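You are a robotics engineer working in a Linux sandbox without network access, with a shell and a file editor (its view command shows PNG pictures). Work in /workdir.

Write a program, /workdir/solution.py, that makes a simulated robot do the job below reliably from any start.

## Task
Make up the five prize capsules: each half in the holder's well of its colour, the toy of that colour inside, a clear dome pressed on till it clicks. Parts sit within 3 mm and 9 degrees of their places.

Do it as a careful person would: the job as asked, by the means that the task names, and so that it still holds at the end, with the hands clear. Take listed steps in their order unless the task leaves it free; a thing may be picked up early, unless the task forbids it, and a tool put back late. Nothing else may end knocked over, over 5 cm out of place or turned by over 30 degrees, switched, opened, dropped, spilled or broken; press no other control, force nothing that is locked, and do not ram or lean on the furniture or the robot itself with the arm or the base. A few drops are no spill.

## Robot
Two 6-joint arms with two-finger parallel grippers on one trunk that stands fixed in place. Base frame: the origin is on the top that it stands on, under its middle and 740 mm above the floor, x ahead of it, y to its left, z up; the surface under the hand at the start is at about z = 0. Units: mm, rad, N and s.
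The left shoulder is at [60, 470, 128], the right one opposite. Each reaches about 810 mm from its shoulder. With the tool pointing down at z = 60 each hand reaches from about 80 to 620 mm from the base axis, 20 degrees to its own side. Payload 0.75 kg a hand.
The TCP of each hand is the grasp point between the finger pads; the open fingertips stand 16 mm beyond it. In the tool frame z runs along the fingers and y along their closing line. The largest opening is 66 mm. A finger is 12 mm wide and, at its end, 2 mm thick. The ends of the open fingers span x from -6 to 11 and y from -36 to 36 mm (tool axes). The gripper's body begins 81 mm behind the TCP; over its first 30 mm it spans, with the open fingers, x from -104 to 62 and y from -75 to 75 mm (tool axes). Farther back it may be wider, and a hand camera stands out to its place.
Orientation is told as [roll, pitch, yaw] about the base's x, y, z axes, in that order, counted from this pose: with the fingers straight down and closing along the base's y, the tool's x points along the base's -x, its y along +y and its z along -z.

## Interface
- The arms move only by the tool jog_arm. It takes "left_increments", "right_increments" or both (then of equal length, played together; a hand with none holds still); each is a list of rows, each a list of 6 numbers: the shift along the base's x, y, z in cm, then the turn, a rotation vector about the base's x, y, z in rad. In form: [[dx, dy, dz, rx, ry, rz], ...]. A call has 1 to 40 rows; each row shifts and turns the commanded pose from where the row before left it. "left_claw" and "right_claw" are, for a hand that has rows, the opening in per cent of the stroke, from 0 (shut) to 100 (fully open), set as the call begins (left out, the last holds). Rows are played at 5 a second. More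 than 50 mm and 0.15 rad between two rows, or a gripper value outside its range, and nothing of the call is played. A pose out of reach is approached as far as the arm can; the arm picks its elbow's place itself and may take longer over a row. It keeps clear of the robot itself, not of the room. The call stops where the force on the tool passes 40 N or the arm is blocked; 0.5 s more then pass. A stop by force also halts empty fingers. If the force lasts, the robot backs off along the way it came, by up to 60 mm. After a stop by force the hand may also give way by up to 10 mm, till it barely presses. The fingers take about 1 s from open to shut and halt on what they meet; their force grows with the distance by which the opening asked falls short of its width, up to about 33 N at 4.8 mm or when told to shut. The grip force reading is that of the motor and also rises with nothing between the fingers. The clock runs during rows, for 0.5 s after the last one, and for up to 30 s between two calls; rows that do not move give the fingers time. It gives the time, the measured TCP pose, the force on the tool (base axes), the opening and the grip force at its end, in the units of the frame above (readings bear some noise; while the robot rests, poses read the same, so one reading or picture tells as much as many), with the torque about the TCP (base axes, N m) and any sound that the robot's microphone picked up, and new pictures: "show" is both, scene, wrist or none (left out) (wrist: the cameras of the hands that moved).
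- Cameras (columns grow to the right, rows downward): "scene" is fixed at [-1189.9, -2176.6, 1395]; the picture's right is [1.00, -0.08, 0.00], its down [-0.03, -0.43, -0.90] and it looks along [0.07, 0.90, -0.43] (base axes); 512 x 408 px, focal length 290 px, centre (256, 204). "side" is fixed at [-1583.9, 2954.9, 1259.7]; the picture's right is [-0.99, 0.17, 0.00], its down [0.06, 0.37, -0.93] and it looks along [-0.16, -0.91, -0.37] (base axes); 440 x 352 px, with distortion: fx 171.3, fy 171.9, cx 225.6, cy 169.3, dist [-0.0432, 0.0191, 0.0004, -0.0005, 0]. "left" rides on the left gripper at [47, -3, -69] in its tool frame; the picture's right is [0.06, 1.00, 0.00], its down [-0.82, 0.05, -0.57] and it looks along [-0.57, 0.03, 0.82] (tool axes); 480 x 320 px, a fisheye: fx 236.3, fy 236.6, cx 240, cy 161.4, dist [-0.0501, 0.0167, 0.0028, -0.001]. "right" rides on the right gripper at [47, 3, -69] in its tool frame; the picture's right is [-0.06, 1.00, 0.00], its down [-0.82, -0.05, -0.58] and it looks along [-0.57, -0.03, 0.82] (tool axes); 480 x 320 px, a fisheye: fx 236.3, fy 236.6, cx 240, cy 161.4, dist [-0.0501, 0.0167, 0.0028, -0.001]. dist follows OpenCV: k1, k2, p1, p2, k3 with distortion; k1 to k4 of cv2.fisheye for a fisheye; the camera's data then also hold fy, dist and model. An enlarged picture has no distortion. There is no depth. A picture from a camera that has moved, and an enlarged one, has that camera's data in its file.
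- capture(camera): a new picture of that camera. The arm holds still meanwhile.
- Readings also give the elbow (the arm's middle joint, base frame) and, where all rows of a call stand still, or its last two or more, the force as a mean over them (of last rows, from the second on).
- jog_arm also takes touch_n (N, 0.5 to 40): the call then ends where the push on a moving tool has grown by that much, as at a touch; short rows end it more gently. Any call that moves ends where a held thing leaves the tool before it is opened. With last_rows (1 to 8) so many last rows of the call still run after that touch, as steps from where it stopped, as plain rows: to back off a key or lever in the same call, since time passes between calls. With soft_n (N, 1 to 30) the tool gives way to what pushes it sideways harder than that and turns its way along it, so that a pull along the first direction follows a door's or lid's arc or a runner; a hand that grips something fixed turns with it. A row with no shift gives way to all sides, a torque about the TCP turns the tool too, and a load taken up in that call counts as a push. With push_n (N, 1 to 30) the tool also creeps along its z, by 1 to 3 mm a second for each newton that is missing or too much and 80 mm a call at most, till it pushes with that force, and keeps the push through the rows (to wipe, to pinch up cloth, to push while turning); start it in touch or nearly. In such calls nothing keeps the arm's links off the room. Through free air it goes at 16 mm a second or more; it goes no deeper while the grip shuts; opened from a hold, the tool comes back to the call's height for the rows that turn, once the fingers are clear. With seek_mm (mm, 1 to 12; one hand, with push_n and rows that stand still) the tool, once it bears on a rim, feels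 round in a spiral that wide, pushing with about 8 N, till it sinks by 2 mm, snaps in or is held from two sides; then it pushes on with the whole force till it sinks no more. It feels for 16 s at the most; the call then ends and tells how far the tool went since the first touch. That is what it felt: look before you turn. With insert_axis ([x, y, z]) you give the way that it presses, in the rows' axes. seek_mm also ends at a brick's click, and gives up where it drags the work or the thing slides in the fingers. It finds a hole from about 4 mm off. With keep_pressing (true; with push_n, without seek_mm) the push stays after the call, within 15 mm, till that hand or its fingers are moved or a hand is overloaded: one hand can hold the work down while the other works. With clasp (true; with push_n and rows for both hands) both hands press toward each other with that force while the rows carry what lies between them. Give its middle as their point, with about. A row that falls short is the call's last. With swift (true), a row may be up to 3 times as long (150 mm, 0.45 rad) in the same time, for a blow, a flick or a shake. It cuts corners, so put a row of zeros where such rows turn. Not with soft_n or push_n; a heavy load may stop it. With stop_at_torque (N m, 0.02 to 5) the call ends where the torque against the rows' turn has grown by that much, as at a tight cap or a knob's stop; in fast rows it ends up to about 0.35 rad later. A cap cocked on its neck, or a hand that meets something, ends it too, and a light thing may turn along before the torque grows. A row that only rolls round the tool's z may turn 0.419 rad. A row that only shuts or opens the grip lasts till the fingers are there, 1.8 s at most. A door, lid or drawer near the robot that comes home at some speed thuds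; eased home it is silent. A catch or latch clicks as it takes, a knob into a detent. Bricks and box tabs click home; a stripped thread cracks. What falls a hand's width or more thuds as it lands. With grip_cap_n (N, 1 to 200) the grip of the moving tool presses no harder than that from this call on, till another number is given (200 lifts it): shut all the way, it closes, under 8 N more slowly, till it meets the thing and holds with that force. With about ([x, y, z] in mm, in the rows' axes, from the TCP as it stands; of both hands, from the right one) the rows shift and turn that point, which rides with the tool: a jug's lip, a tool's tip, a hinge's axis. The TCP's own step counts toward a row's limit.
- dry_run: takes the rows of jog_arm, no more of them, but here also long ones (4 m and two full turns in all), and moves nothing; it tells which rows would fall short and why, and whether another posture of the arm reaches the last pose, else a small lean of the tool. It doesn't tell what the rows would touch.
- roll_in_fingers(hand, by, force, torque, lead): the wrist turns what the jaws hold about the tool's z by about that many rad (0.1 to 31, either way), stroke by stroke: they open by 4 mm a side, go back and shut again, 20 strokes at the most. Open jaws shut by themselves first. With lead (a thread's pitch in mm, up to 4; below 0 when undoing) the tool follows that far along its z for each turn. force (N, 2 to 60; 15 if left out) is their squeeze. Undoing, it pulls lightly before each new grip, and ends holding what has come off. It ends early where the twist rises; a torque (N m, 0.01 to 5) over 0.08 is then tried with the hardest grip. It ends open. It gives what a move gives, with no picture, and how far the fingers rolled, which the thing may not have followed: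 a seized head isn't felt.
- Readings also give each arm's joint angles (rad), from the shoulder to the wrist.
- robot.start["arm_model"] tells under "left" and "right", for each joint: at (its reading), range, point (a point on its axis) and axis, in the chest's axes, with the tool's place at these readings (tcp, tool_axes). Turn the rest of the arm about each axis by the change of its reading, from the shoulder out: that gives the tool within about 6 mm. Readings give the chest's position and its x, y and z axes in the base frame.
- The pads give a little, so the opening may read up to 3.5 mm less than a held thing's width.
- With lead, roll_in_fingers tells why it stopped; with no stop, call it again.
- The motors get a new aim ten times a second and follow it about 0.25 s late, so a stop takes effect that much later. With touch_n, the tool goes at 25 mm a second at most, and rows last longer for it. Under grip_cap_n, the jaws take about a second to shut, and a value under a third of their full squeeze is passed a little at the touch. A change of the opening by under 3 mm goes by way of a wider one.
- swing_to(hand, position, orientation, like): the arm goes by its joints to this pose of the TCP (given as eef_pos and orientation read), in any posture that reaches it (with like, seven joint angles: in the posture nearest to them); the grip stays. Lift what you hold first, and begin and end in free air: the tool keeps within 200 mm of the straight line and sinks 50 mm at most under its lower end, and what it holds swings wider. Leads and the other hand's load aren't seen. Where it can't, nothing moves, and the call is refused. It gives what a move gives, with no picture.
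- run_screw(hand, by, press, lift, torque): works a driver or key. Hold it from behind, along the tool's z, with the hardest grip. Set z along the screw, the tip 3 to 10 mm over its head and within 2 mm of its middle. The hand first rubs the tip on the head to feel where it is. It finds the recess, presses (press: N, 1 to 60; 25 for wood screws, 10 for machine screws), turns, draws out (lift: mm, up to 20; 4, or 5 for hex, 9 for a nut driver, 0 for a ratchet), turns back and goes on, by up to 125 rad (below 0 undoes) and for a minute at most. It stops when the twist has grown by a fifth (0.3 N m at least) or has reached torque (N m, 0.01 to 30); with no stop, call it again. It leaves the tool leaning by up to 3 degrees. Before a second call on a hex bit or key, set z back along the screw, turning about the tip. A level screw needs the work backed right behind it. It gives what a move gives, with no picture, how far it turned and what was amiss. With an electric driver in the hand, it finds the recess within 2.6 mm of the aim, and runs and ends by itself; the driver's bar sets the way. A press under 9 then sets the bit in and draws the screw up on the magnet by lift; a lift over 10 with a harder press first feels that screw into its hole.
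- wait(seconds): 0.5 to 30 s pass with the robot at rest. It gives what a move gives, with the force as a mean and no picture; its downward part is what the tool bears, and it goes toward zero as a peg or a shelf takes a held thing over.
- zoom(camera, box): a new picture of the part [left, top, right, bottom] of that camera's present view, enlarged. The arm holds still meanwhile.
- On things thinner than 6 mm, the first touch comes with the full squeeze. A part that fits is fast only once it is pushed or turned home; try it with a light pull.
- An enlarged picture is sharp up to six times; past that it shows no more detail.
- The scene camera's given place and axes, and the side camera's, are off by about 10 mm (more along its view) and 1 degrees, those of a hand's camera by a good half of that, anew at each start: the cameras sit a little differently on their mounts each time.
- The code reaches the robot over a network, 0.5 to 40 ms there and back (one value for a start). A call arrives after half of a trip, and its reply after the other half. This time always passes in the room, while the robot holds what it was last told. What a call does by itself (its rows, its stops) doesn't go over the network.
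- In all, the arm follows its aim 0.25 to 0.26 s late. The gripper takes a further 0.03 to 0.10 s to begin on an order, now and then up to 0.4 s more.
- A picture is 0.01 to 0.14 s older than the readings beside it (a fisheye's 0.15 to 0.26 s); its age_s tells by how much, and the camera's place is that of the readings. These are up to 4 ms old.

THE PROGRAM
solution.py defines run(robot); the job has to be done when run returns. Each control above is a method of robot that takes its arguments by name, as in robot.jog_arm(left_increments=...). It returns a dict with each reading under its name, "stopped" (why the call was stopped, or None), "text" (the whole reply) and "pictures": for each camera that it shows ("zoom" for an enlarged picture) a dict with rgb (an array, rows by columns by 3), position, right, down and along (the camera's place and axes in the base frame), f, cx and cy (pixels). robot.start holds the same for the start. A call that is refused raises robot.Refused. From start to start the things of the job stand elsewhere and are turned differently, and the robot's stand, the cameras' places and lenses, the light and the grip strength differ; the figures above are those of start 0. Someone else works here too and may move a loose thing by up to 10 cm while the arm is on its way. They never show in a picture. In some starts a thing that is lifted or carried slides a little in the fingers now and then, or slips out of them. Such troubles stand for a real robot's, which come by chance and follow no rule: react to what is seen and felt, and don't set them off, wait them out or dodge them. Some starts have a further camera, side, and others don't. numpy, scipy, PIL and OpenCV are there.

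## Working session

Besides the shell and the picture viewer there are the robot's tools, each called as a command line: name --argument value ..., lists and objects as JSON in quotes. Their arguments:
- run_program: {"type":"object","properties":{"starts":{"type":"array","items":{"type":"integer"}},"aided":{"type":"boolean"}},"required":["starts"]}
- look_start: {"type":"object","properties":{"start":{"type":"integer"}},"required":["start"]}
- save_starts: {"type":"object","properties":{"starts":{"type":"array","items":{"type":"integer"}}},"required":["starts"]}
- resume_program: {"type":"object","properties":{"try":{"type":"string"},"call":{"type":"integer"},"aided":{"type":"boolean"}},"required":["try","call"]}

Start 0 reads:
time: 0.0
left_eef_pos: [299.4, 187.7, 296.2]
left_orientation: [0.01, 0.011, -0.003]
left_wrist_force: [-0.3, -0.3, 0.8]
left_moment: [0.01, -0.01, -0.03]
left_finger_gap: 66.0
left_grip_force: 0.0
left_joint angles: [0.866, 0.077, 0.0, 1.248, 0.002, 1.833, 0.862]
left_elbow: [113.1, 407.0, 423.1]
right_eef_pos: [346.2, -69.1, 215.7]
right_orientation: [-0.012, 0.011, 0.004]
right_wrist_force: [0.6, 0.3, -0.8]
right_moment: [-0.03, -0.02, -0.01]
right_finger_gap: 66.0
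right_grip_force: 0.0
right_joint angles: [0.951, 0.524, 0.0, 0.855, 0.002, 1.78, 0.946]
right_elbow: [177.0, -306.0, 358.0]
chest position: [0.1, -0.0, 128.0]
chest axes: [[1.0, -0.0002, 0.0], [0.0002, 1.0, 0.0], [0.0, 0.0, 1.0]]
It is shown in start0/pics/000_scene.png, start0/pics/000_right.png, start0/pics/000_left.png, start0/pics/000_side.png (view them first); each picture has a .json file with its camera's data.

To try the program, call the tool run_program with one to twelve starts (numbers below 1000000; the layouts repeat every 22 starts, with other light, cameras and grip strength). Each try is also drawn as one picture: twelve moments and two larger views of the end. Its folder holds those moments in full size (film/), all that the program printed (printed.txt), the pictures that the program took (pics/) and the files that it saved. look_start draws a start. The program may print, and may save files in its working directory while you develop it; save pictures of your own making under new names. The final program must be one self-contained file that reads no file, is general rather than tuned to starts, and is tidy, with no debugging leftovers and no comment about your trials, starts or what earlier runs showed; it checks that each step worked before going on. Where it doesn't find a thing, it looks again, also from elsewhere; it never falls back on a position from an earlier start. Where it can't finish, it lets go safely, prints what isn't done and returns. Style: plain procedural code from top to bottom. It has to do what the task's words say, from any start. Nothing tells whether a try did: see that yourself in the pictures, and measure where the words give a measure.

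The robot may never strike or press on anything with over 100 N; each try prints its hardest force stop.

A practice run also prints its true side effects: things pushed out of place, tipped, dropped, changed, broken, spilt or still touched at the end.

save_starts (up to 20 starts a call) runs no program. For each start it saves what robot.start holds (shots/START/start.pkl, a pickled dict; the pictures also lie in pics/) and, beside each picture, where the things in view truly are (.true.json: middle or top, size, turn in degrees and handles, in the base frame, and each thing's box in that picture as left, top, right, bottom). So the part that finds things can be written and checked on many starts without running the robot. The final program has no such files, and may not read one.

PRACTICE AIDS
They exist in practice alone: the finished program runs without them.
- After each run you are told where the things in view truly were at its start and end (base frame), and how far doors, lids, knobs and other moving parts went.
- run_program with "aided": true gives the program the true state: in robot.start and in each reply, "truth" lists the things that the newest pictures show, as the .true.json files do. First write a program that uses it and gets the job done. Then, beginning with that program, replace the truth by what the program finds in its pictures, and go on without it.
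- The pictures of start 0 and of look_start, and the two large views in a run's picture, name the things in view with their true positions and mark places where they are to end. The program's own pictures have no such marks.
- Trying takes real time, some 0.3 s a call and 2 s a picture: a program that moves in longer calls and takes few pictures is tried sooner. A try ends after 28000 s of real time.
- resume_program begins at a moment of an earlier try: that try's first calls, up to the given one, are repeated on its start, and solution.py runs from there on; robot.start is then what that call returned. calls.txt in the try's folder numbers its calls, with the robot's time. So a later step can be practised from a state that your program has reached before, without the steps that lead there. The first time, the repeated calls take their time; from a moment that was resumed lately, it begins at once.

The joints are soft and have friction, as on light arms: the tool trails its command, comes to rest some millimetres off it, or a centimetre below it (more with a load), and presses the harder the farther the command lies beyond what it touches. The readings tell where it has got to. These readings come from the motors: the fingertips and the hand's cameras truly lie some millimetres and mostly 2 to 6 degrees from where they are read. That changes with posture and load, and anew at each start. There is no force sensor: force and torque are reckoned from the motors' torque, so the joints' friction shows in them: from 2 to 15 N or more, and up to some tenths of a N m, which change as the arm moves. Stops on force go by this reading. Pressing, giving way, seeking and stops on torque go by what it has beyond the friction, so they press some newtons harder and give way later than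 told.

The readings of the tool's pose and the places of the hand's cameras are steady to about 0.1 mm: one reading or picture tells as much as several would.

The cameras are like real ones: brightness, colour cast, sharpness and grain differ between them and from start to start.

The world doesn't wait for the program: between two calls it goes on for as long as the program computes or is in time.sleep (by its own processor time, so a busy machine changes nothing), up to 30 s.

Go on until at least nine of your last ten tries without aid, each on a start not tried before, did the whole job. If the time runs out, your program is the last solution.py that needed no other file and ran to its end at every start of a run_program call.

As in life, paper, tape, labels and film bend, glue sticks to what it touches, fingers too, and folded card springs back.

```bash
cd /workdir; ls -laR . | head -50; nproc; free -g; python3 -c "import cv2, scipy, numpy; print(cv2.__version__, scipy.__version__, numpy.__version__)"; cat start0/pics/*.json
```

```text
.:
total 16
drwxr-xr-x  4 agent agent 4096 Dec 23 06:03 .
drwxr-xr-x 22 root  root  4096 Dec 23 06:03 ..
drwxr-xr-x  2 agent agent 4096 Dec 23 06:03 pics
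drwxr-xr-x  3 agent agent 4096 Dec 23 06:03 start0

./pics:
total 8
drwxr-xr-x 2 agent agent 4096 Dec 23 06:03 .
drwxr-xr-x 4 agent agent 4096 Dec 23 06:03 ..

./start0:
total 12
drwxr-xr-x 3 agent agent 4096 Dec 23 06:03 .
drwxr-xr-x 4 agent agent 4096 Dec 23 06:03 ..
drwxr-xr-x 2 agent agent 4096 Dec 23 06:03 pics

./start0/pics:
total 968
drwxr-xr-x 2 agent agent   4096 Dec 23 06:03 .
drwxr-xr-x 3 agent agent   4096 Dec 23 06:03 ..
-rw-r--r-- 1 agent agent    271 Jan  1  1970 000_left.json
-rw-r--r-- 1 agent agent 227970 Jan  1  1970 000_left.png
-rw-r--r-- 1 agent agent    272 Jan  1  1970 000_right.json
-rw-r--r-- 1 agent agent 209549 Jan  1  1970 000_right.png
-rw-r--r-- 1 agent agent    200 Jan  1  1970 000_scene.json
-rw-r--r-- 1 agent agent 323152 Jan  1  1970 000_scene.png
-rw-r--r-- 1 agent agent    277 Jan  1  1970 000_side.json
-rw-r--r-- 1 agent agent 199244 Jan  1  1970 000_side.png
2
               total        used        free      shared  buff/cache   available
Mem:               3           0           3           0           0           3
Swap:              0           0           0
4.12.0 1.16.1 2.3.5
{"position": [254.4, 184.0, 364.6], "right": [-0.0562, 0.9984, 0.0127], "down": [0.8235, 0.0392, 0.5659], "along": [0.5645, 0.0423, -0.8244], "f": 236.3, "cx": 240.0, "cy": 161.4, "fy": 236.6, "dist": [-0.0501, 0.0167, 0.0028, -0.001], "model": "fisheye", "age_s": 0.201}{"position": [300.2, -65.7, 284.1], "right": [0.0564, 0.9983, -0.0117], "down": [0.823, -0.0398, 0.5666], "along": [0.5652, -0.0415, -0.8239], "f": 236.3, "cx": 240.0, "cy": 161.4, "fy": 236.6, "dist": [-0.0501, 0.0167, 0.0028, -0.001], "model": "fisheye", "age_s": 0.179}{"position": [-1189.9, -2176.6, 1395.0], "right": [0.9969, -0.0792, 0.0], "down": [-0.0338, -0.4252, -0.9045], "along":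 [0.0716, 0.9016, -0.4266], "f": 289.9, "cx": 256.0, "cy": 204.0, "age_s": 0.047}{"position": [-1583.9, 2954.9, 1259.7], "right": [-0.9857, 0.1686, 0.0], "down": [0.063, 0.3681, -0.9277], "along": [-0.1564, -0.9144, -0.3734], "f": 171.3, "cx": 225.6, "cy": 169.3, "fy": 171.9, "dist": [-0.0432, 0.0191, 0.0004, -0.0005, 0], "model": "radial", "age_s": 0.027}
```

View /workdir/start0/pics/000_scene.png

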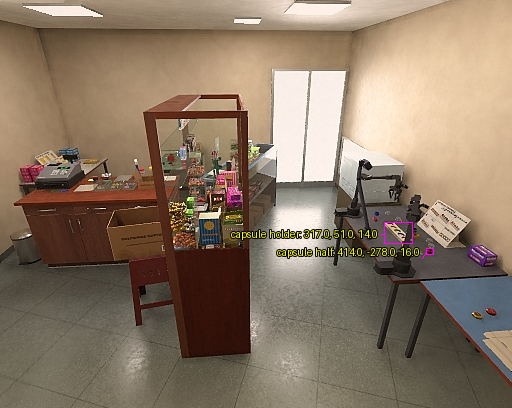

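View /workdir/start0/pics/000_right.png

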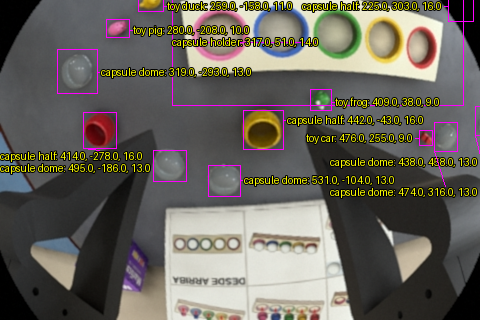

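View /workdir/start0/pics/000_left.png

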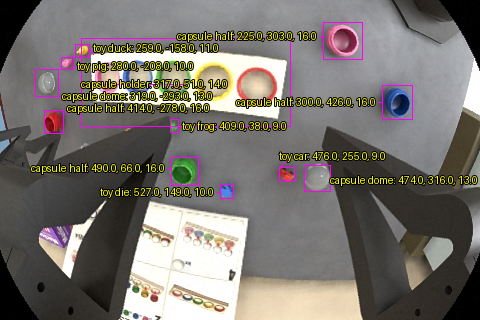

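View /workdir/start0/pics/000_side.png

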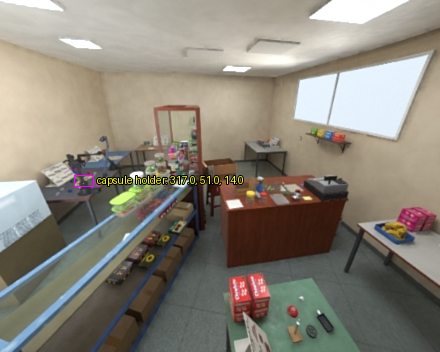

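save_starts --starts '[0,1,2,3,4,5,6,7,8,9,10,11,12,13,14,15,16,17,18,19]'

```text
shots/0: start.pkl, pics/000_scene.true.json, pics/000_right.true.json, pics/000_left.true.json, pics/000_side.true.json
shots/1: start.pkl, pics/000_scene.true.json, pics/000_right.true.json, pics/000_left.true.json, pics/000_side.true.json
shots/2: start.pkl, pics/000_scene.true.json, pics/000_right.true.json, pics/000_left.true.json, pics/000_side.true.json
shots/3: start.pkl, pics/000_scene.true.json, pics/000_right.true.json, pics/000_left.true.json, pics/000_side.true.json
shots/4: start.pkl, pics/000_scene.true.json, pics/000_right.true.json, pics/000_left.true.json, pics/000_side.true.json
shots/5: start.pkl, pics/000_scene.true.json, pics/000_right.true.json, pics/000_left.true.json, pics/000_side.true.json
shots/6: start.pkl, pics/000_scene.true.json, pics/000_right.true.json, pics/000_left.true.json, pics/000_side.true.json
shots/7: start.pkl, pics/000_scene.true.json, pics/000_right.true.json, pics/000_left.true.json, pics/000_side.true.json
shots/8: start.pkl, pics/000_scene.true.json, pics/000_right.true.json, pics/000_left.true.json, pics/000_side.true.json
shots/9: start.pkl, pics/000_scene.true.json, pics/000_right.true.json, pics/000_left.true.json, pics/000_side.true.json
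shots/10: start.pkl, pics/000_scene.true.json, pics/000_right.true.json, pics/000_left.true.json, pics/000_side.true.json
shots/11: start.pkl, pics/000_scene.true.json, pics/000_right.true.json, pics/000_left.true.json, pics/000_side.true.json
shots/12: start.pkl, pics/000_scene.true.json, pics/000_right.true.json, pics/000_left.true.json, pics/000_side.true.json
shots/13: start.pkl, pics/000_scene.true.json, pics/000_right.true.json, pics/000_left.true.json, pics/000_side.true.json
shots/14: start.pkl, pics/000_scene.true.json, pics/000_right.true.json, pics/000_left.true.json, pics/000_side.true.json
shots/15: start.pkl, pics/000_scene.true.json, pics/000_right.true.json, pics/000_left.true.json, pics/000_side.true.json
shots/16: start.pkl, pics/000_scene.true.json, pics/000_right.true.json, pics/000_left.true.json, pics/000_side.true.json
shots/17: start.pkl, pics/000_scene.true.json, pics/000_right.true.json, pics/000_left.true.json, pics/000_side.true.json
shots/18: start.pkl, pics/000_scene.true.json, pics/000_right.true.json, pics/000_left.true.json, pics/000_side.true.json
shots/19: start.pkl, pics/000_scene.true.json, pics/000_right.true.json, pics/000_left.true.json, pics/000_side.true.json
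```

save_starts --starts '[20,21,22,23]'

```text
shots/20: start.pkl, pics/000_scene.true.json, pics/000_right.true.json, pics/000_left.true.json, pics/000_side.true.json
shots/21: start.pkl, pics/000_scene.true.json, pics/000_right.true.json, pics/000_left.true.json, pics/000_side.true.json
shots/22: start.pkl, pics/000_scene.true.json, pics/000_right.true.json, pics/000_left.true.json, pics/000_side.true.json
shots/23: start.pkl, pics/000_scene.true.json, pics/000_right.true.json, pics/000_left.true.json, pics/000_side.true.json
```

```bash
cd /workdir; ls shots/0 shots/0/pics; cat shots/0/pics/000_left.true.json; echo; python3 -c "
import pickle
d=pickle.load(open('shots/0/start.pkl','rb'))
for k,v in d.items():
    if k=='pictures':
        for c,p in v.items(): print(c,{a:(b if a!='rgb' else b.shape) for a,b in p.items()})
    else: print(k,':',v)
"
```

```text
shots/0:
pics
start.pkl

shots/0/pics:
000_left.json
000_left.png
000_left.true.json
000_right.json
000_right.png
000_right.true.json
000_scene.json
000_scene.png
000_scene.true.json
000_side.json
000_side.png
000_side.true.json
{"time_s": 0.0, "things": [{"name": "capsule holder", "centre": [317.0, 51.0, 14.0], "size": [340.0, 90.0, 27.0], "yaw": -91.0, "tilt": 0, "foot_top_z": [0.0, 27.0], "box": [81, 38, 290, 126]}, {"name": "capsule half", "centre": [414.0, -278.0, 16.0], "size": [49.0, 49.0, 32.0], "yaw": -11.0, "tilt": 0, "foot_top_z": [0.0, 32.0], "box": [44, 110, 63, 133]}, {"name": "toy car", "centre": [476.0, 255.0, 9.0], "size": [29.0, 16.0, 18.0], "yaw": -117.0, "tilt": 0, "foot_top_z": [0.0, 18.0], "box": [279, 167, 294, 181]}, {"name": "capsule half", "centre": [442.0, -43.0, 16.0], "size": [49.0, 49.0, 32.0], "yaw": 50.0, "tilt": 0, "foot_top_z": [0.0, 32.0]}, {"name": "toy duck", "centre":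 [259.0, -158.0, 11.0], "size": [30.0, 18.0, 22.0], "yaw": 98.0, "tilt": 0, "foot_top_z": [0.0, 23.0], "box": [75, 44, 89, 57]}, {"name": "capsule half", "centre": [490.0, 66.0, 16.0], "size": [49.0, 49.0, 32.0], "yaw": -153.0, "tilt": 0, "foot_top_z": [0.0, 32.0], "box": [171, 157, 198, 185]}, {"name": "toy frog", "centre": [409.0, 38.0, 9.0], "size": [23.0, 22.0, 18.0], "yaw": -46.0, "tilt": 0, "foot_top_z": [0.0, 18.0], "box": [170, 119, 178, 132]}, {"name": "capsule half", "centre": [300.0, 426.0, 16.0], "size": [49.0, 49.0, 32.0], "yaw": -7.0, "tilt": 0, "foot_top_z": [0.0, 32.0], "box": [382, 85, 412, 119]}, {"name": "toy die", "centre": [527.0, 149.0, 10.0], "size": [19.0, 19.0, 19.0], "yaw": 111.0, "tilt": 0, "foot_top_z": [0.0, 19.0], "box": [220, 184, 233, 198]}, {"name": "capsule half", "centre": [225.0, 303.0, 16.0], "size": [49.0, 49.0, 32.0], "yaw": -10.0, "tilt": 0, "foot_top_z": [0.0, 32.0], "box": [323, 22, 362, 59]}, {"name": "toy pig", "centre": [280.0, -208.0, 10.0], "size": [27.0, 16.0, 20.0], "yaw": 96.0, "tilt": 0, "foot_top_z": [0.0, 21.0], "box": [61, 57, 73, 69]}, {"name": "capsule dome", "centre": [319.0, -293.0, 13.0], "size": [49.0, 49.0, 26.0], "yaw": 67.0, "tilt": 0, "foot_top_z": [0.0, 26.0], "box": [35, 69, 58, 96]}, {"name": "capsule dome", "centre": [531.0, -104.0, 13.0], "size": [49.0, 49.0, 26.0], "yaw": 146.0, "tilt": 0, "foot_top_z": [0.0, 26.0]}, {"name": "capsule dome", "centre": [495.0, -186.0, 13.0], "size": [49.0, 49.0, 26.0], "yaw": -22.0, "tilt": 0, "foot_top_z": [0.0, 26.0]}, {"name": "capsule dome", "centre": [438.0, 458.0, 13.0], "size": [49.0, 49.0, 26.0], "yaw": -170.0, "tilt": 0, "foot_top_z": [0.0, 26.0]}, {"name": "capsule dome", "centre": [474.0, 316.0, 13.0], "size": [49.0, 49.0, 26.0], "yaw": -80.0, "tilt": 0, "foot_top_z":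 [0.0, 26.0], "box": [304, 165, 330, 191]}]}
stopped : None
text : time: 0.0
left_eef_pos: [299.4, 187.7, 296.2]
left_orientation: [0.01, 0.011, -0.003]
left_wrist_force: [-0.3, -0.3, 0.8]
left_moment: [0.01, -0.01, -0.03]
left_finger_gap: 66.0
left_grip_force: 0.0
left_joint angles: [0.866, 0.077, 0.0, 1.248, 0.002, 1.833, 0.862]
left_elbow: [113.1, 407.0, 423.1]
right_eef_pos: [346.2, -69.1, 215.7]
right_orientation: [-0.012, 0.011, 0.004]
right_wrist_force: [0.6, 0.3, -0.8]
right_moment: [-0.03, -0.02, -0.01]
right_finger_gap: 66.0
right_grip_force: 0.0
right_joint angles: [0.951, 0.524, 0.0, 0.855, 0.002, 1.78, 0.946]
right_elbow: [177.0, -306.0, 358.0]
chest position: [0.1, -0.0, 128.0]
chest axes: [[1.0, -0.0002, 0.0], [0.0002, 1.0, 0.0], [0.0, 0.0, 1.0]]
time : 0.0
left_eef_pos : [299.4, 187.7, 296.2]
left_orientation : [0.01, 0.011, -0.003]
left_wrist_force : [-0.3, -0.3, 0.8]
left_moment : [0.01, -0.01, -0.03]
left_finger_gap : 66.0
left_grip_force : 0.0
left_joint angles : [0.866, 0.077, 0.0, 1.248, 0.002, 1.833, 0.862]
left_elbow : [113.1, 407.0, 423.1]
right_eef_pos : [346.2, -69.1, 215.7]
right_orientation : [-0.012, 0.011, 0.004]
right_wrist_force : [0.6, 0.3, -0.8]
right_moment : [-0.03, -0.02, -0.01]
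right_finger_gap : 66.0
right_grip_force : 0.0
right_joint angles : [0.951, 0.524, 0.0, 0.855, 0.002, 1.78, 0.946]
right_elbow : [177.0, -306.0, 358.0]
chest position : [0.1, -0.0, 128.0]
chest axes : [[1.0, -0.0002, 0.0], [0.0002, 1.0, 0.0], [0.0, 0.0, 1.0]]
scene {'position': array([-1189.9, -2176.6,  1395. ]), 'right': array([ 0.9969, -0.0792,  0.    ]), 'down': array([-0.0338, -0.4252, -0.9045]), 'along': array([ 0.0716,  0.9016, -0.4266]), 'f': 289.9, 'cx': 256.0, 'cy': 204.0, 'age_s': 0.047, 'rgb': (408, 512, 3)}
right {'position': array([300.2, -65.7, 284.1]), 'right': array([ 0.0564,  0.9983, -0.0117]), 'down': array([ 0.823 , -0.0398,  0.5666]), 'along': array([ 0.5652, -0.0415, -0.8239]), 'f': 236.3, 'cx': 240.0, 'cy': 161.4, 'fy': 236.6, 'dist': array([-0.0501,  0.0167,  0.0028, -0.001 ]), 'model': 'fisheye', 'age_s': 0.179, 'rgb': (320, 480, 3)}
left {'position': array([254.4, 184. , 364.6]), 'right': array([-0.0562,  0.9984,  0.0127]), 'down': array([0.8235, 0.0392, 0.5659]), 'along': array([ 0.5645,  0.0423, -0.8244]), 'f': 236.3, 'cx': 240.0, 'cy': 161.4, 'fy': 236.6, 'dist': array([-0.0501,  0.0167,  0.0028, -0.001 ]), 'model': 'fisheye', 'age_s': 0.201, 'rgb': (320, 480, 3)}
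side {'position': array([-1583.9,  2954.9,  1259.7]), 'right': array([-0.9857,  0.1686,  0.    ]), 'down': array([ 0.063 ,  0.3681, -0.9277]), 'along': array([-0.1564, -0.9144, -0.3734]), 'f': 171.3, 'cx': 225.6, 'cy': 169.3, 'fy': 171.9, 'dist': array([-0.0432,  0.0191,  0.0004, -0.0005,  0.    ]), 'model': 'radial', 'age_s': 0.027, 'rgb': (352, 440, 3)}
arm_model : {'left': {'at': [0.86638, 0.07627, 0.0, 1.24826, 0.00209, 1.83294, 0.86289], 'range': [[-3.05433, 3.05433], [-1.81514, 1.22173], [0.0, 0.0], [0.03491, 3.10669], [-3.05433, 3.05433], [-1.8326, 2.19911], [-3.05433, 3.05433]], 'point': [[60.0, 470.0, -48.0], [60.0, 470.0, 0.0], [60.0, 470.0, 0.0], [113.3, 407.3, 294.6], [238.9, 259.5, 343.4], [301.7, 185.6, 367.7], [300.4, 186.7, 263.0]], 'axis': [[0.0, 0.0, -1.0], [0.762, 0.6475, 0.0], [0.0, 0.0, 0.0], [0.762, 0.6475, 0.0], [-0.628, 0.7391, -0.2437], [0.7624, 0.6471, -0.0021], [0.0119, -0.0108, 0.9999]], 'slides': [False, False, False, False, False, False, False], 'tcp': [299.4, 187.8, 168.0], 'tool_axes': [[-0.9999, 0.0033, 0.0111], [0.0034, 0.9999, 0.0107], [-0.0111, 0.0108, -0.9999]]}, 'right': {'at': [0.95033, 0.5236, 0.0, 0.85469, 0.0014, 1.77989, 0.94649], 'range': [[-3.05433, 3.05433], [-1.81514, 1.22173], [0.0, 0.0], [0.03491, 3.10669], [-3.05433, 3.05433], [-1.8326, 2.19911], [-3.05433, 3.05433]], 'point': [[60.0, -470.0, -48.0], [60.0, -470.0, 0.0], [60.0, -470.0, 0.0], [177.2, -306.0, 230.1], [291.3, -146.3, 268.3], [348.4, -66.4, 287.5], [347.3, -67.7, 182.7]], 'axis': [[0.0, 0.0, 1.0], [-0.8136, 0.5814, 0.0], [0.0, 0.0, 0.0], [-0.8136, 0.5814, 0.0], [0.5706, 0.7986, 0.1913], [-0.8138, 0.5812, 0.0014], [-0.0107, -0.0126, -0.9999]], 'slides': [False, False, False, False, False, False, False], 'tcp': [346.3, -68.9, 87.7], 'tool_axes': [[-0.9999, -0.0033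, 0.01], [-0.0035, 0.9999, -0.0126], [-0.0099, -0.0126, -0.9999]]}}
```

```bash
cd /workdir; cat > /tmp/lay.py <<'E'
import json,glob,pickle,numpy as np
for s in range(24):
    T={}
    for f in glob.glob(f'shots/{s}/pics/*.true.json'):
        for t in json.load(open(f))['things']:
            T[(t['name'],tuple(t['centre']))]=t
    d=pickle.load(open(f'shots/{s}/start.pkl','rb'))
    print(s,len(T),d['left_eef_pos'],d['right_eef_pos'],list(d['pictures']), d['chest position'])
    for k,t in sorted(T.items()):
        print('   ',t['name'],t['centre'],t['size'],t['yaw'],t['tilt'], {a:b for a,b in t.items() if a not in('name','centre','size','yaw','tilt','foot_top_z','box')} or '')
E
python3 /tmp/lay.py | head -130
```

```text
0 16 [299.4, 187.7, 296.2] [346.2, -69.1, 215.7] ['scene', 'right', 'left', 'side'] [0.1, -0.0, 128.0]
    capsule dome [319.0, -293.0, 13.0] [49.0, 49.0, 26.0] 67.0 0 
    capsule dome [438.0, 458.0, 13.0] [49.0, 49.0, 26.0] -170.0 0 
    capsule dome [474.0, 316.0, 13.0] [49.0, 49.0, 26.0] -80.0 0 
    capsule dome [495.0, -186.0, 13.0] [49.0, 49.0, 26.0] -22.0 0 
    capsule dome [531.0, -104.0, 13.0] [49.0, 49.0, 26.0] 146.0 0 
    capsule half [225.0, 303.0, 16.0] [49.0, 49.0, 32.0] -10.0 0 
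    capsule half [300.0, 426.0, 16.0] [49.0, 49.0, 32.0] -7.0 0 
    capsule half [414.0, -278.0, 16.0] [49.0, 49.0, 32.0] -11.0 0 
    capsule half [442.0, -43.0, 16.0] [49.0, 49.0, 32.0] 50.0 0 
    capsule half [490.0, 66.0, 16.0] [49.0, 49.0, 32.0] -153.0 0 
    capsule holder [317.0, 51.0, 14.0] [340.0, 90.0, 27.0] -91.0 0 
    toy car [476.0, 255.0, 9.0] [29.0, 16.0, 18.0] -117.0 0 
    toy die [527.0, 149.0, 10.0] [19.0, 19.0, 19.0] 111.0 0 
    toy duck [259.0, -158.0, 11.0] [30.0, 18.0, 22.0] 98.0 0 
    toy frog [409.0, 38.0, 9.0] [23.0, 22.0, 18.0] -46.0 0 
    toy pig [280.0, -208.0, 10.0] [27.0, 16.0, 20.0] 96.0 0 
1 16 [324.9, 136.3, 217.2] [325.3, -135.8, 217.3] ['scene', 'right', 'left', 'side'] [0.1, -0.0, 128.0]
    capsule dome [139.0, -111.0, 13.0] [49.0, 49.0, 26.0] -175.0 0 
    capsule dome [396.0, 398.0, 13.0] [49.0, 49.0, 26.0] -122.0 0 
    capsule dome [421.0, 79.0, 13.0] [49.0, 49.0, 26.0] -67.0 0 
    capsule dome [489.0, -77.0, 13.0] [49.0, 49.0, 26.0] -144.0 0 
    capsule dome [497.0, 282.0, 13.0] [49.0, 49.0, 26.0] -129.0 0 
    capsule half [331.0, -270.0, 16.0] [49.0, 49.0, 32.0] -158.0 0 
    capsule half [331.0, 301.0, 16.0] [49.0, 49.0, 32.0] 77.0 0 
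    capsule half [438.0, 181.0, 16.0] [49.0, 49.0, 32.0] -176.0 0 
    capsule half [513.0, 108.0, 16.0] [49.0, 49.0, 32.0] -111.0 0 
    capsule half [593.0, -338.0, 16.0] [49.0, 49.0, 32.0] 101.0 0 
    capsule holder [310.0, 5.0, 14.0] [340.0, 90.0, 27.0] 86.0 0 
    leaflet [714.0, 65.0, 133.0] [420.0, 193.0, 265.0] -88.0 0 
    toy car [200.0, -5.0, 9.0] [29.0, 16.0, 18.0] -23.0 0 
    toy die [428.0, 267.0, 10.0] [19.0, 19.0, 19.0] -117.0 0 
    toy frog [477.0, -154.0, 9.0] [23.0, 22.0, 18.0] 36.0 0 
    toy pig [403.0, -376.0, 10.0] [27.0, 16.0, 20.0] 174.0 0 
2 16 [278.6, 218.3, 296.0] [286.8, -30.6, 215.0] ['scene', 'right', 'left', 'side'] [0.1, 0.2, 127.8]
    capsule dome [212.0, 484.0, 13.0] [49.0, 49.0, 26.0] -94.0 0 
    capsule dome [422.0, 65.0, 13.0] [49.0, 49.0, 26.0] 102.0 0 
    capsule dome [467.0, 327.0, 13.0] [49.0, 49.0, 26.0] -65.0 0 
    capsule dome [541.0, 78.0, 13.0] [49.0, 49.0, 26.0] 1.0 0 
    capsule dome [550.0, -105.0, 13.0] [49.0, 49.0, 26.0] 2.0 0 
    capsule half [169.0, 55.0, 16.0] [49.0, 49.0, 32.0] -44.0 0 
    capsule half [231.0, -161.0, 16.0] [49.0, 49.0, 32.0] 70.0 0 
    capsule half [365.0, 355.0, 16.0] [49.0, 49.0, 32.0] 42.0 0 
    capsule half [407.0, -205.0, 16.0] [49.0, 49.0, 32.0] 150.0 0 
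    capsule half [491.0, 410.0, 16.0] [49.0, 49.0, 32.0] -108.0 0 
    capsule holder [315.0, 70.0, 14.0] [340.0, 90.0, 27.0] -90.0 0 
    toy car [402.0, 240.0, 9.0] [29.0, 16.0, 18.0] 170.0 0 
    toy die [233.0, 52.0, 10.0] [19.0, 19.0, 19.0] -121.0 0 
    toy duck [299.0, -179.0, 11.0] [30.0, 18.0, 22.0] 118.0 0 
    toy frog [543.0, 233.0, 9.0] [23.0, 22.0, 18.0] -50.0 0 
    toy pig [549.0, 137.0, 10.0] [27.0, 16.0, 20.0] -16.0 0 
3 16 [360.8, 209.8, 216.6] [336.8, -103.6, 216.2] ['scene', 'right', 'left', 'side'] [-0.2, 0.1, 127.9]
    capsule dome [354.0, -296.0, 13.0] [49.0, 49.0, 26.0] 93.0 0 
    capsule dome [362.0, 241.0, 13.0] [49.0, 49.0, 26.0] -10.0 0 
    capsule dome [438.0, 308.0, 13.0] [49.0, 49.0, 26.0] 27.0 0 
    capsule dome [450.0, 27.0, 13.0] [49.0, 49.0, 26.0] -137.0 0 
    capsule dome [526.0, -248.0, 13.0] [49.0, 49.0, 26.0] -82.0 0 
    capsule half [143.0, 107.0, 16.0] [49.0, 49.0, 32.0] 61.0 0 
    capsule half [176.0, -264.0, 16.0] [49.0, 49.0, 32.0] -18.0 0 
    capsule half [291.0, -217.0, 16.0] [49.0, 49.0, 32.0] -34.0 0 
    capsule half [312.0, 467.0, 16.0] [49.0, 49.0, 32.0] -99.0 0 
    capsule half [485.0, 115.0, 16.0] [49.0, 49.0, 32.0] 122.0 0 
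    capsule holder [258.0, 71.0, 14.0] [340.0, 90.0, 27.0] -89.0 0 
    toy car [169.0, 262.0, 9.0] [29.0, 16.0, 18.0] 65.0 0 
    toy die [410.0, 161.0, 10.0] [19.0, 19.0, 19.0] -74.0 0 
    toy duck [389.0, -55.0, 11.0] [30.0, 18.0, 22.0] 113.0 0 
    toy frog [128.0, 14.0, 9.0] [23.0, 22.0, 18.0] 83.0 0 
    toy pig [522.0, -84.0, 10.0] [27.0, 16.0, 20.0] 170.0 0 
4 16 [310.6, 280.4, 297.9] [288.7, 1.7, 214.6] ['scene', 'right', 'left', 'side'] [0.1, 0.1, 128.1]
    capsule dome [156.0, -253.0, 13.0] [49.0, 49.0, 26.0] -39.0 0 
    capsule dome [236.0, 364.0, 13.0] [49.0, 49.0, 26.0] 120.0 0 
    capsule dome [243.0, -214.0, 13.0] [49.0, 49.0, 26.0] 128.0 0 
    capsule dome [329.0, 279.0, 13.0] [49.0, 49.0, 26.0] 155.0 0 
    capsule dome [409.0, -245.0, 13.0] [49.0, 49.0, 26.0] -85.0 0 
    capsule half [44.0, 241.0, 16.0] [49.0, 49.0, 32.0] 133.0 0 
    capsule half [147.0, -43.0, 16.0] [49.0, 49.0, 32.0] 26.0 0 
    capsule half [384.0, -79.0, 16.0] [49.0, 49.0, 32.0] -40.0 0 
    capsule half [400.0, 409.0, 16.0] [49.0, 49.0, 32.0] 150.0 0 
    capsule half [484.0, 326.0, 16.0] [49.0, 49.0, 32.0] -101.0 0 
    capsule holder [280.0, 33.0, 14.0] [340.0, 90.0, 27.0] -89.0 0 
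    toy car [429.0, 246.0, 9.0] [29.0, 16.0, 18.0] 51.0 0 
    toy die [158.0, 57.0, 10.0] [19.0, 19.0, 19.0] 17.0 0 
    toy duck [520.0, -192.0, 11.0] [30.0, 18.0, 22.0] -94.0 0 
    toy frog [154.0, 308.0, 9.0] [23.0, 22.0, 18.0] -24.0 0 
    toy pig [103.0, 93.0, 10.0] [27.0, 16.0, 20.0] 124.0 0 
5 16 [338.5, 98.4, 216.7] [330.9, -121.1, 217.1] ['scene', 'right', 'left', 'side'] [-0.1, -0.0, 127.9]
    capsule dome [179.0, 170.0, 13.0] [49.0, 49.0, 26.0] 133.0 0 
    capsule dome [216.0, 53.0, 13.0] [49.0, 49.0, 26.0] -94.0 0 
    capsule dome [408.0, 384.0, 13.0] [49.0, 49.0, 26.0] -7.0 0 
    capsule dome [423.0, -350.0, 13.0] [49.0, 49.0, 26.0] -67.0 0 
    capsule dome [431.0, -234.0, 13.0] [49.0, 49.0, 26.0] 97.0 0 
    capsule half [141.0, -199.0, 16.0] [49.0, 49.0, 32.0] 131.0 0 
    capsule half [279.0, 416.0, 16.0] [49.0, 49.0, 32.0] 172.0 0 
    capsule half [313.0, -291.0, 16.0] [49.0, 49.0, 32.0] -46.0 0 
    capsule half [448.0, 62.0, 16.0] [49.0, 49.0, 32.0] -64.0 0 
    capsule half [484.0, 274.0, 16.0] [49.0, 49.0, 32.0] -114.0 0 
    capsule holder [341.0, -13.0, 14.0] [340.0, 90.0, 27.0] 93.0 0 
    toy car [454.0, -171.0, 9.0] [29.0, 16.0, 18.0] -84.0 0 
    toy die [251.0, 233.0, 10.0] [19.0, 19.0, 19.0] -14.0 0 
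    toy duck [520.0, 95.0, 11.0] [30.0, 18.0, 22.0] -173.0 0 
    toy frog [554.0, -12.0, 9.0] [23.0, 22.0, 18.0] -105.0 0 
    toy pig [506.0, -243.0, 10.0] [27.0, 16.0, 20.0] -29.0 0 
6 16 [377.0, 179.0, 216.3] [329.0, -128.0, 216.4] ['scene', 'right', 'left', 'side'] [0.0, 0.1, 127.9]
    capsule dome [249.0, -188.0, 13.0] [49.0, 49.0, 26.0] 113.0 0 
    capsule dome [439.0, -250.0, 13.0] [49.0, 49.0, 26.0] -28.0 0 
    capsule dome [486.0, 301.0, 13.0] [49.0, 49.0, 26.0] 102.0 0 
    capsule dome [503.0, 202.0, 13.0] [49.0, 49.0, 26.0] 166.0 0 
    capsule half [143.0, 62.0, 16.0] [49.0, 49.0, 32.0] -128.0 0 
    capsule half [302.0, 278.0, 16.0] [49.0, 49.0, 32.0] 173.0 0 
    capsule half [364.0, 40.0, 16.0] [49.0, 49.0, 32.0] 12.0 0 
    capsule half [368.0, -128.0, 16.0] [49.0, 49.0, 32.0] -148.0 0 
    capsule half [384.0, 327.0, 16.0] [49.0, 49.0, 32.0] 53.0 0 
    capsule holder [255.0, 47.0, 14.0] [340.0, 90.0, 27.0] -93.0 0 
    leaflet [662.0, 103.0, 133.0] [420.0, 193.0, 265.0] -89.0 0 
    toy car [488.0, -59.0, 9.0] [29.0, 16.0, 18.0] -23.0 0 
    toy die [465.0, 111.0, 10.0] [19.0, 19.0, 19.0] 27.0 0 
    toy duck [426.0, -61.0, 11.0] [30.0, 18.0, 22.0] -111.0 0 
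    toy frog [296.0, -394.0, 9.0] [23.0, 22.0, 18.0] 12.0 0 
    toy pig [397.0, 237.0, 10.0] [27.0, 16.0, 20.0] -11.0 0 
7 16 [346.7, 64.5, 216.6] [345.0, -235.2, 252.1] ['scene', 'right', 'left', 'side'] [0.1, 0.0, 127.9]
    capsule dome [101.0, -293.0, 13.0] [49.0, 49.0, 26.0] -102.0 0 
    capsule dome [135.0, -39.0, 13.0] [49.0, 49.0, 26.0] 21.0 0 
    capsule dome [238.0, 73.0, 13.0] [49.0, 49.0, 26.0] -123.0 0 
    capsule dome [273.0, 229.0, 13.0] [49.0, 49.0, 26.0] -100.0 0 
    capsule dome [376.0, 96.0, 13.0] [49.0, 49.0, 26.0] -96.0 0 
    capsule half [114.0, -157.0, 16.0] [49.0, 49.0, 32.0] -60.0 0 
    capsule half [270.0, -257.0, 16.0] [49.0, 49.0, 32.0] 101.0 0 
    capsule half [401.0, 433.0, 16.0] [49.0, 49.0, 32.0] 52.0 0 
    capsule half [485.0, 99.0, 16.0] [49.0, 49.0, 32.0] 136.0 0 
    capsule holder [363.0, -47.0, 14.0] [340.0, 90.0, 27.0] 1.0 0 Traceback (most recent call last):
  File "/tmp/lay.py", line 10, in <module>
    print('   ',t['name'],t['centre'],t['size'],t['yaw'],t['tilt'], {a:b for a,b in t.items() if a not in('name','centre','size','yaw','tilt','foot_top_z','box')} or '')
    ~~~~~^^^^^^^^^^^^^^^^^^^^^^^^^^^^^^^^^^^^^^^^^^^^^^^^^^^^^^^^^^^^^^^^^^^^^^^^^^^^^^^^^^^^^^^^^^^^^^^^^^^^^^^^^^^^^^^^^^^^^^^^^^^^^^^^^^^^^^^^^^^^^^^^^^^^^^^^^^^^^^^^
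BrokenPipeError: [Errno 32] Broken pipe
```

```bash
cd /workdir; mkdir -p v; cat > /tmp/m.py <<'E'
import pickle,numpy as np,cv2
for g in range(3):
    ims=[]
    for s in range(g*8,g*8+8):
        d=pickle.load(open(f'shots/{s}/start.pkl','rb'))
        a=np.hstack([d['pictures'][c]['rgb'] for c in('right','left')]).copy()
        cv2.putText(a,str(s),(5,25),0,1,(255,255,0),2)
        ims.append(a)
    m=np.vstack([np.hstack(ims[i*2:i*2+2]) for i in range(4)])
    cv2.imwrite(f'v/m{g}.png',m[...,::-1])
E
python3 /tmp/m.py
```

```text
(no output)
```

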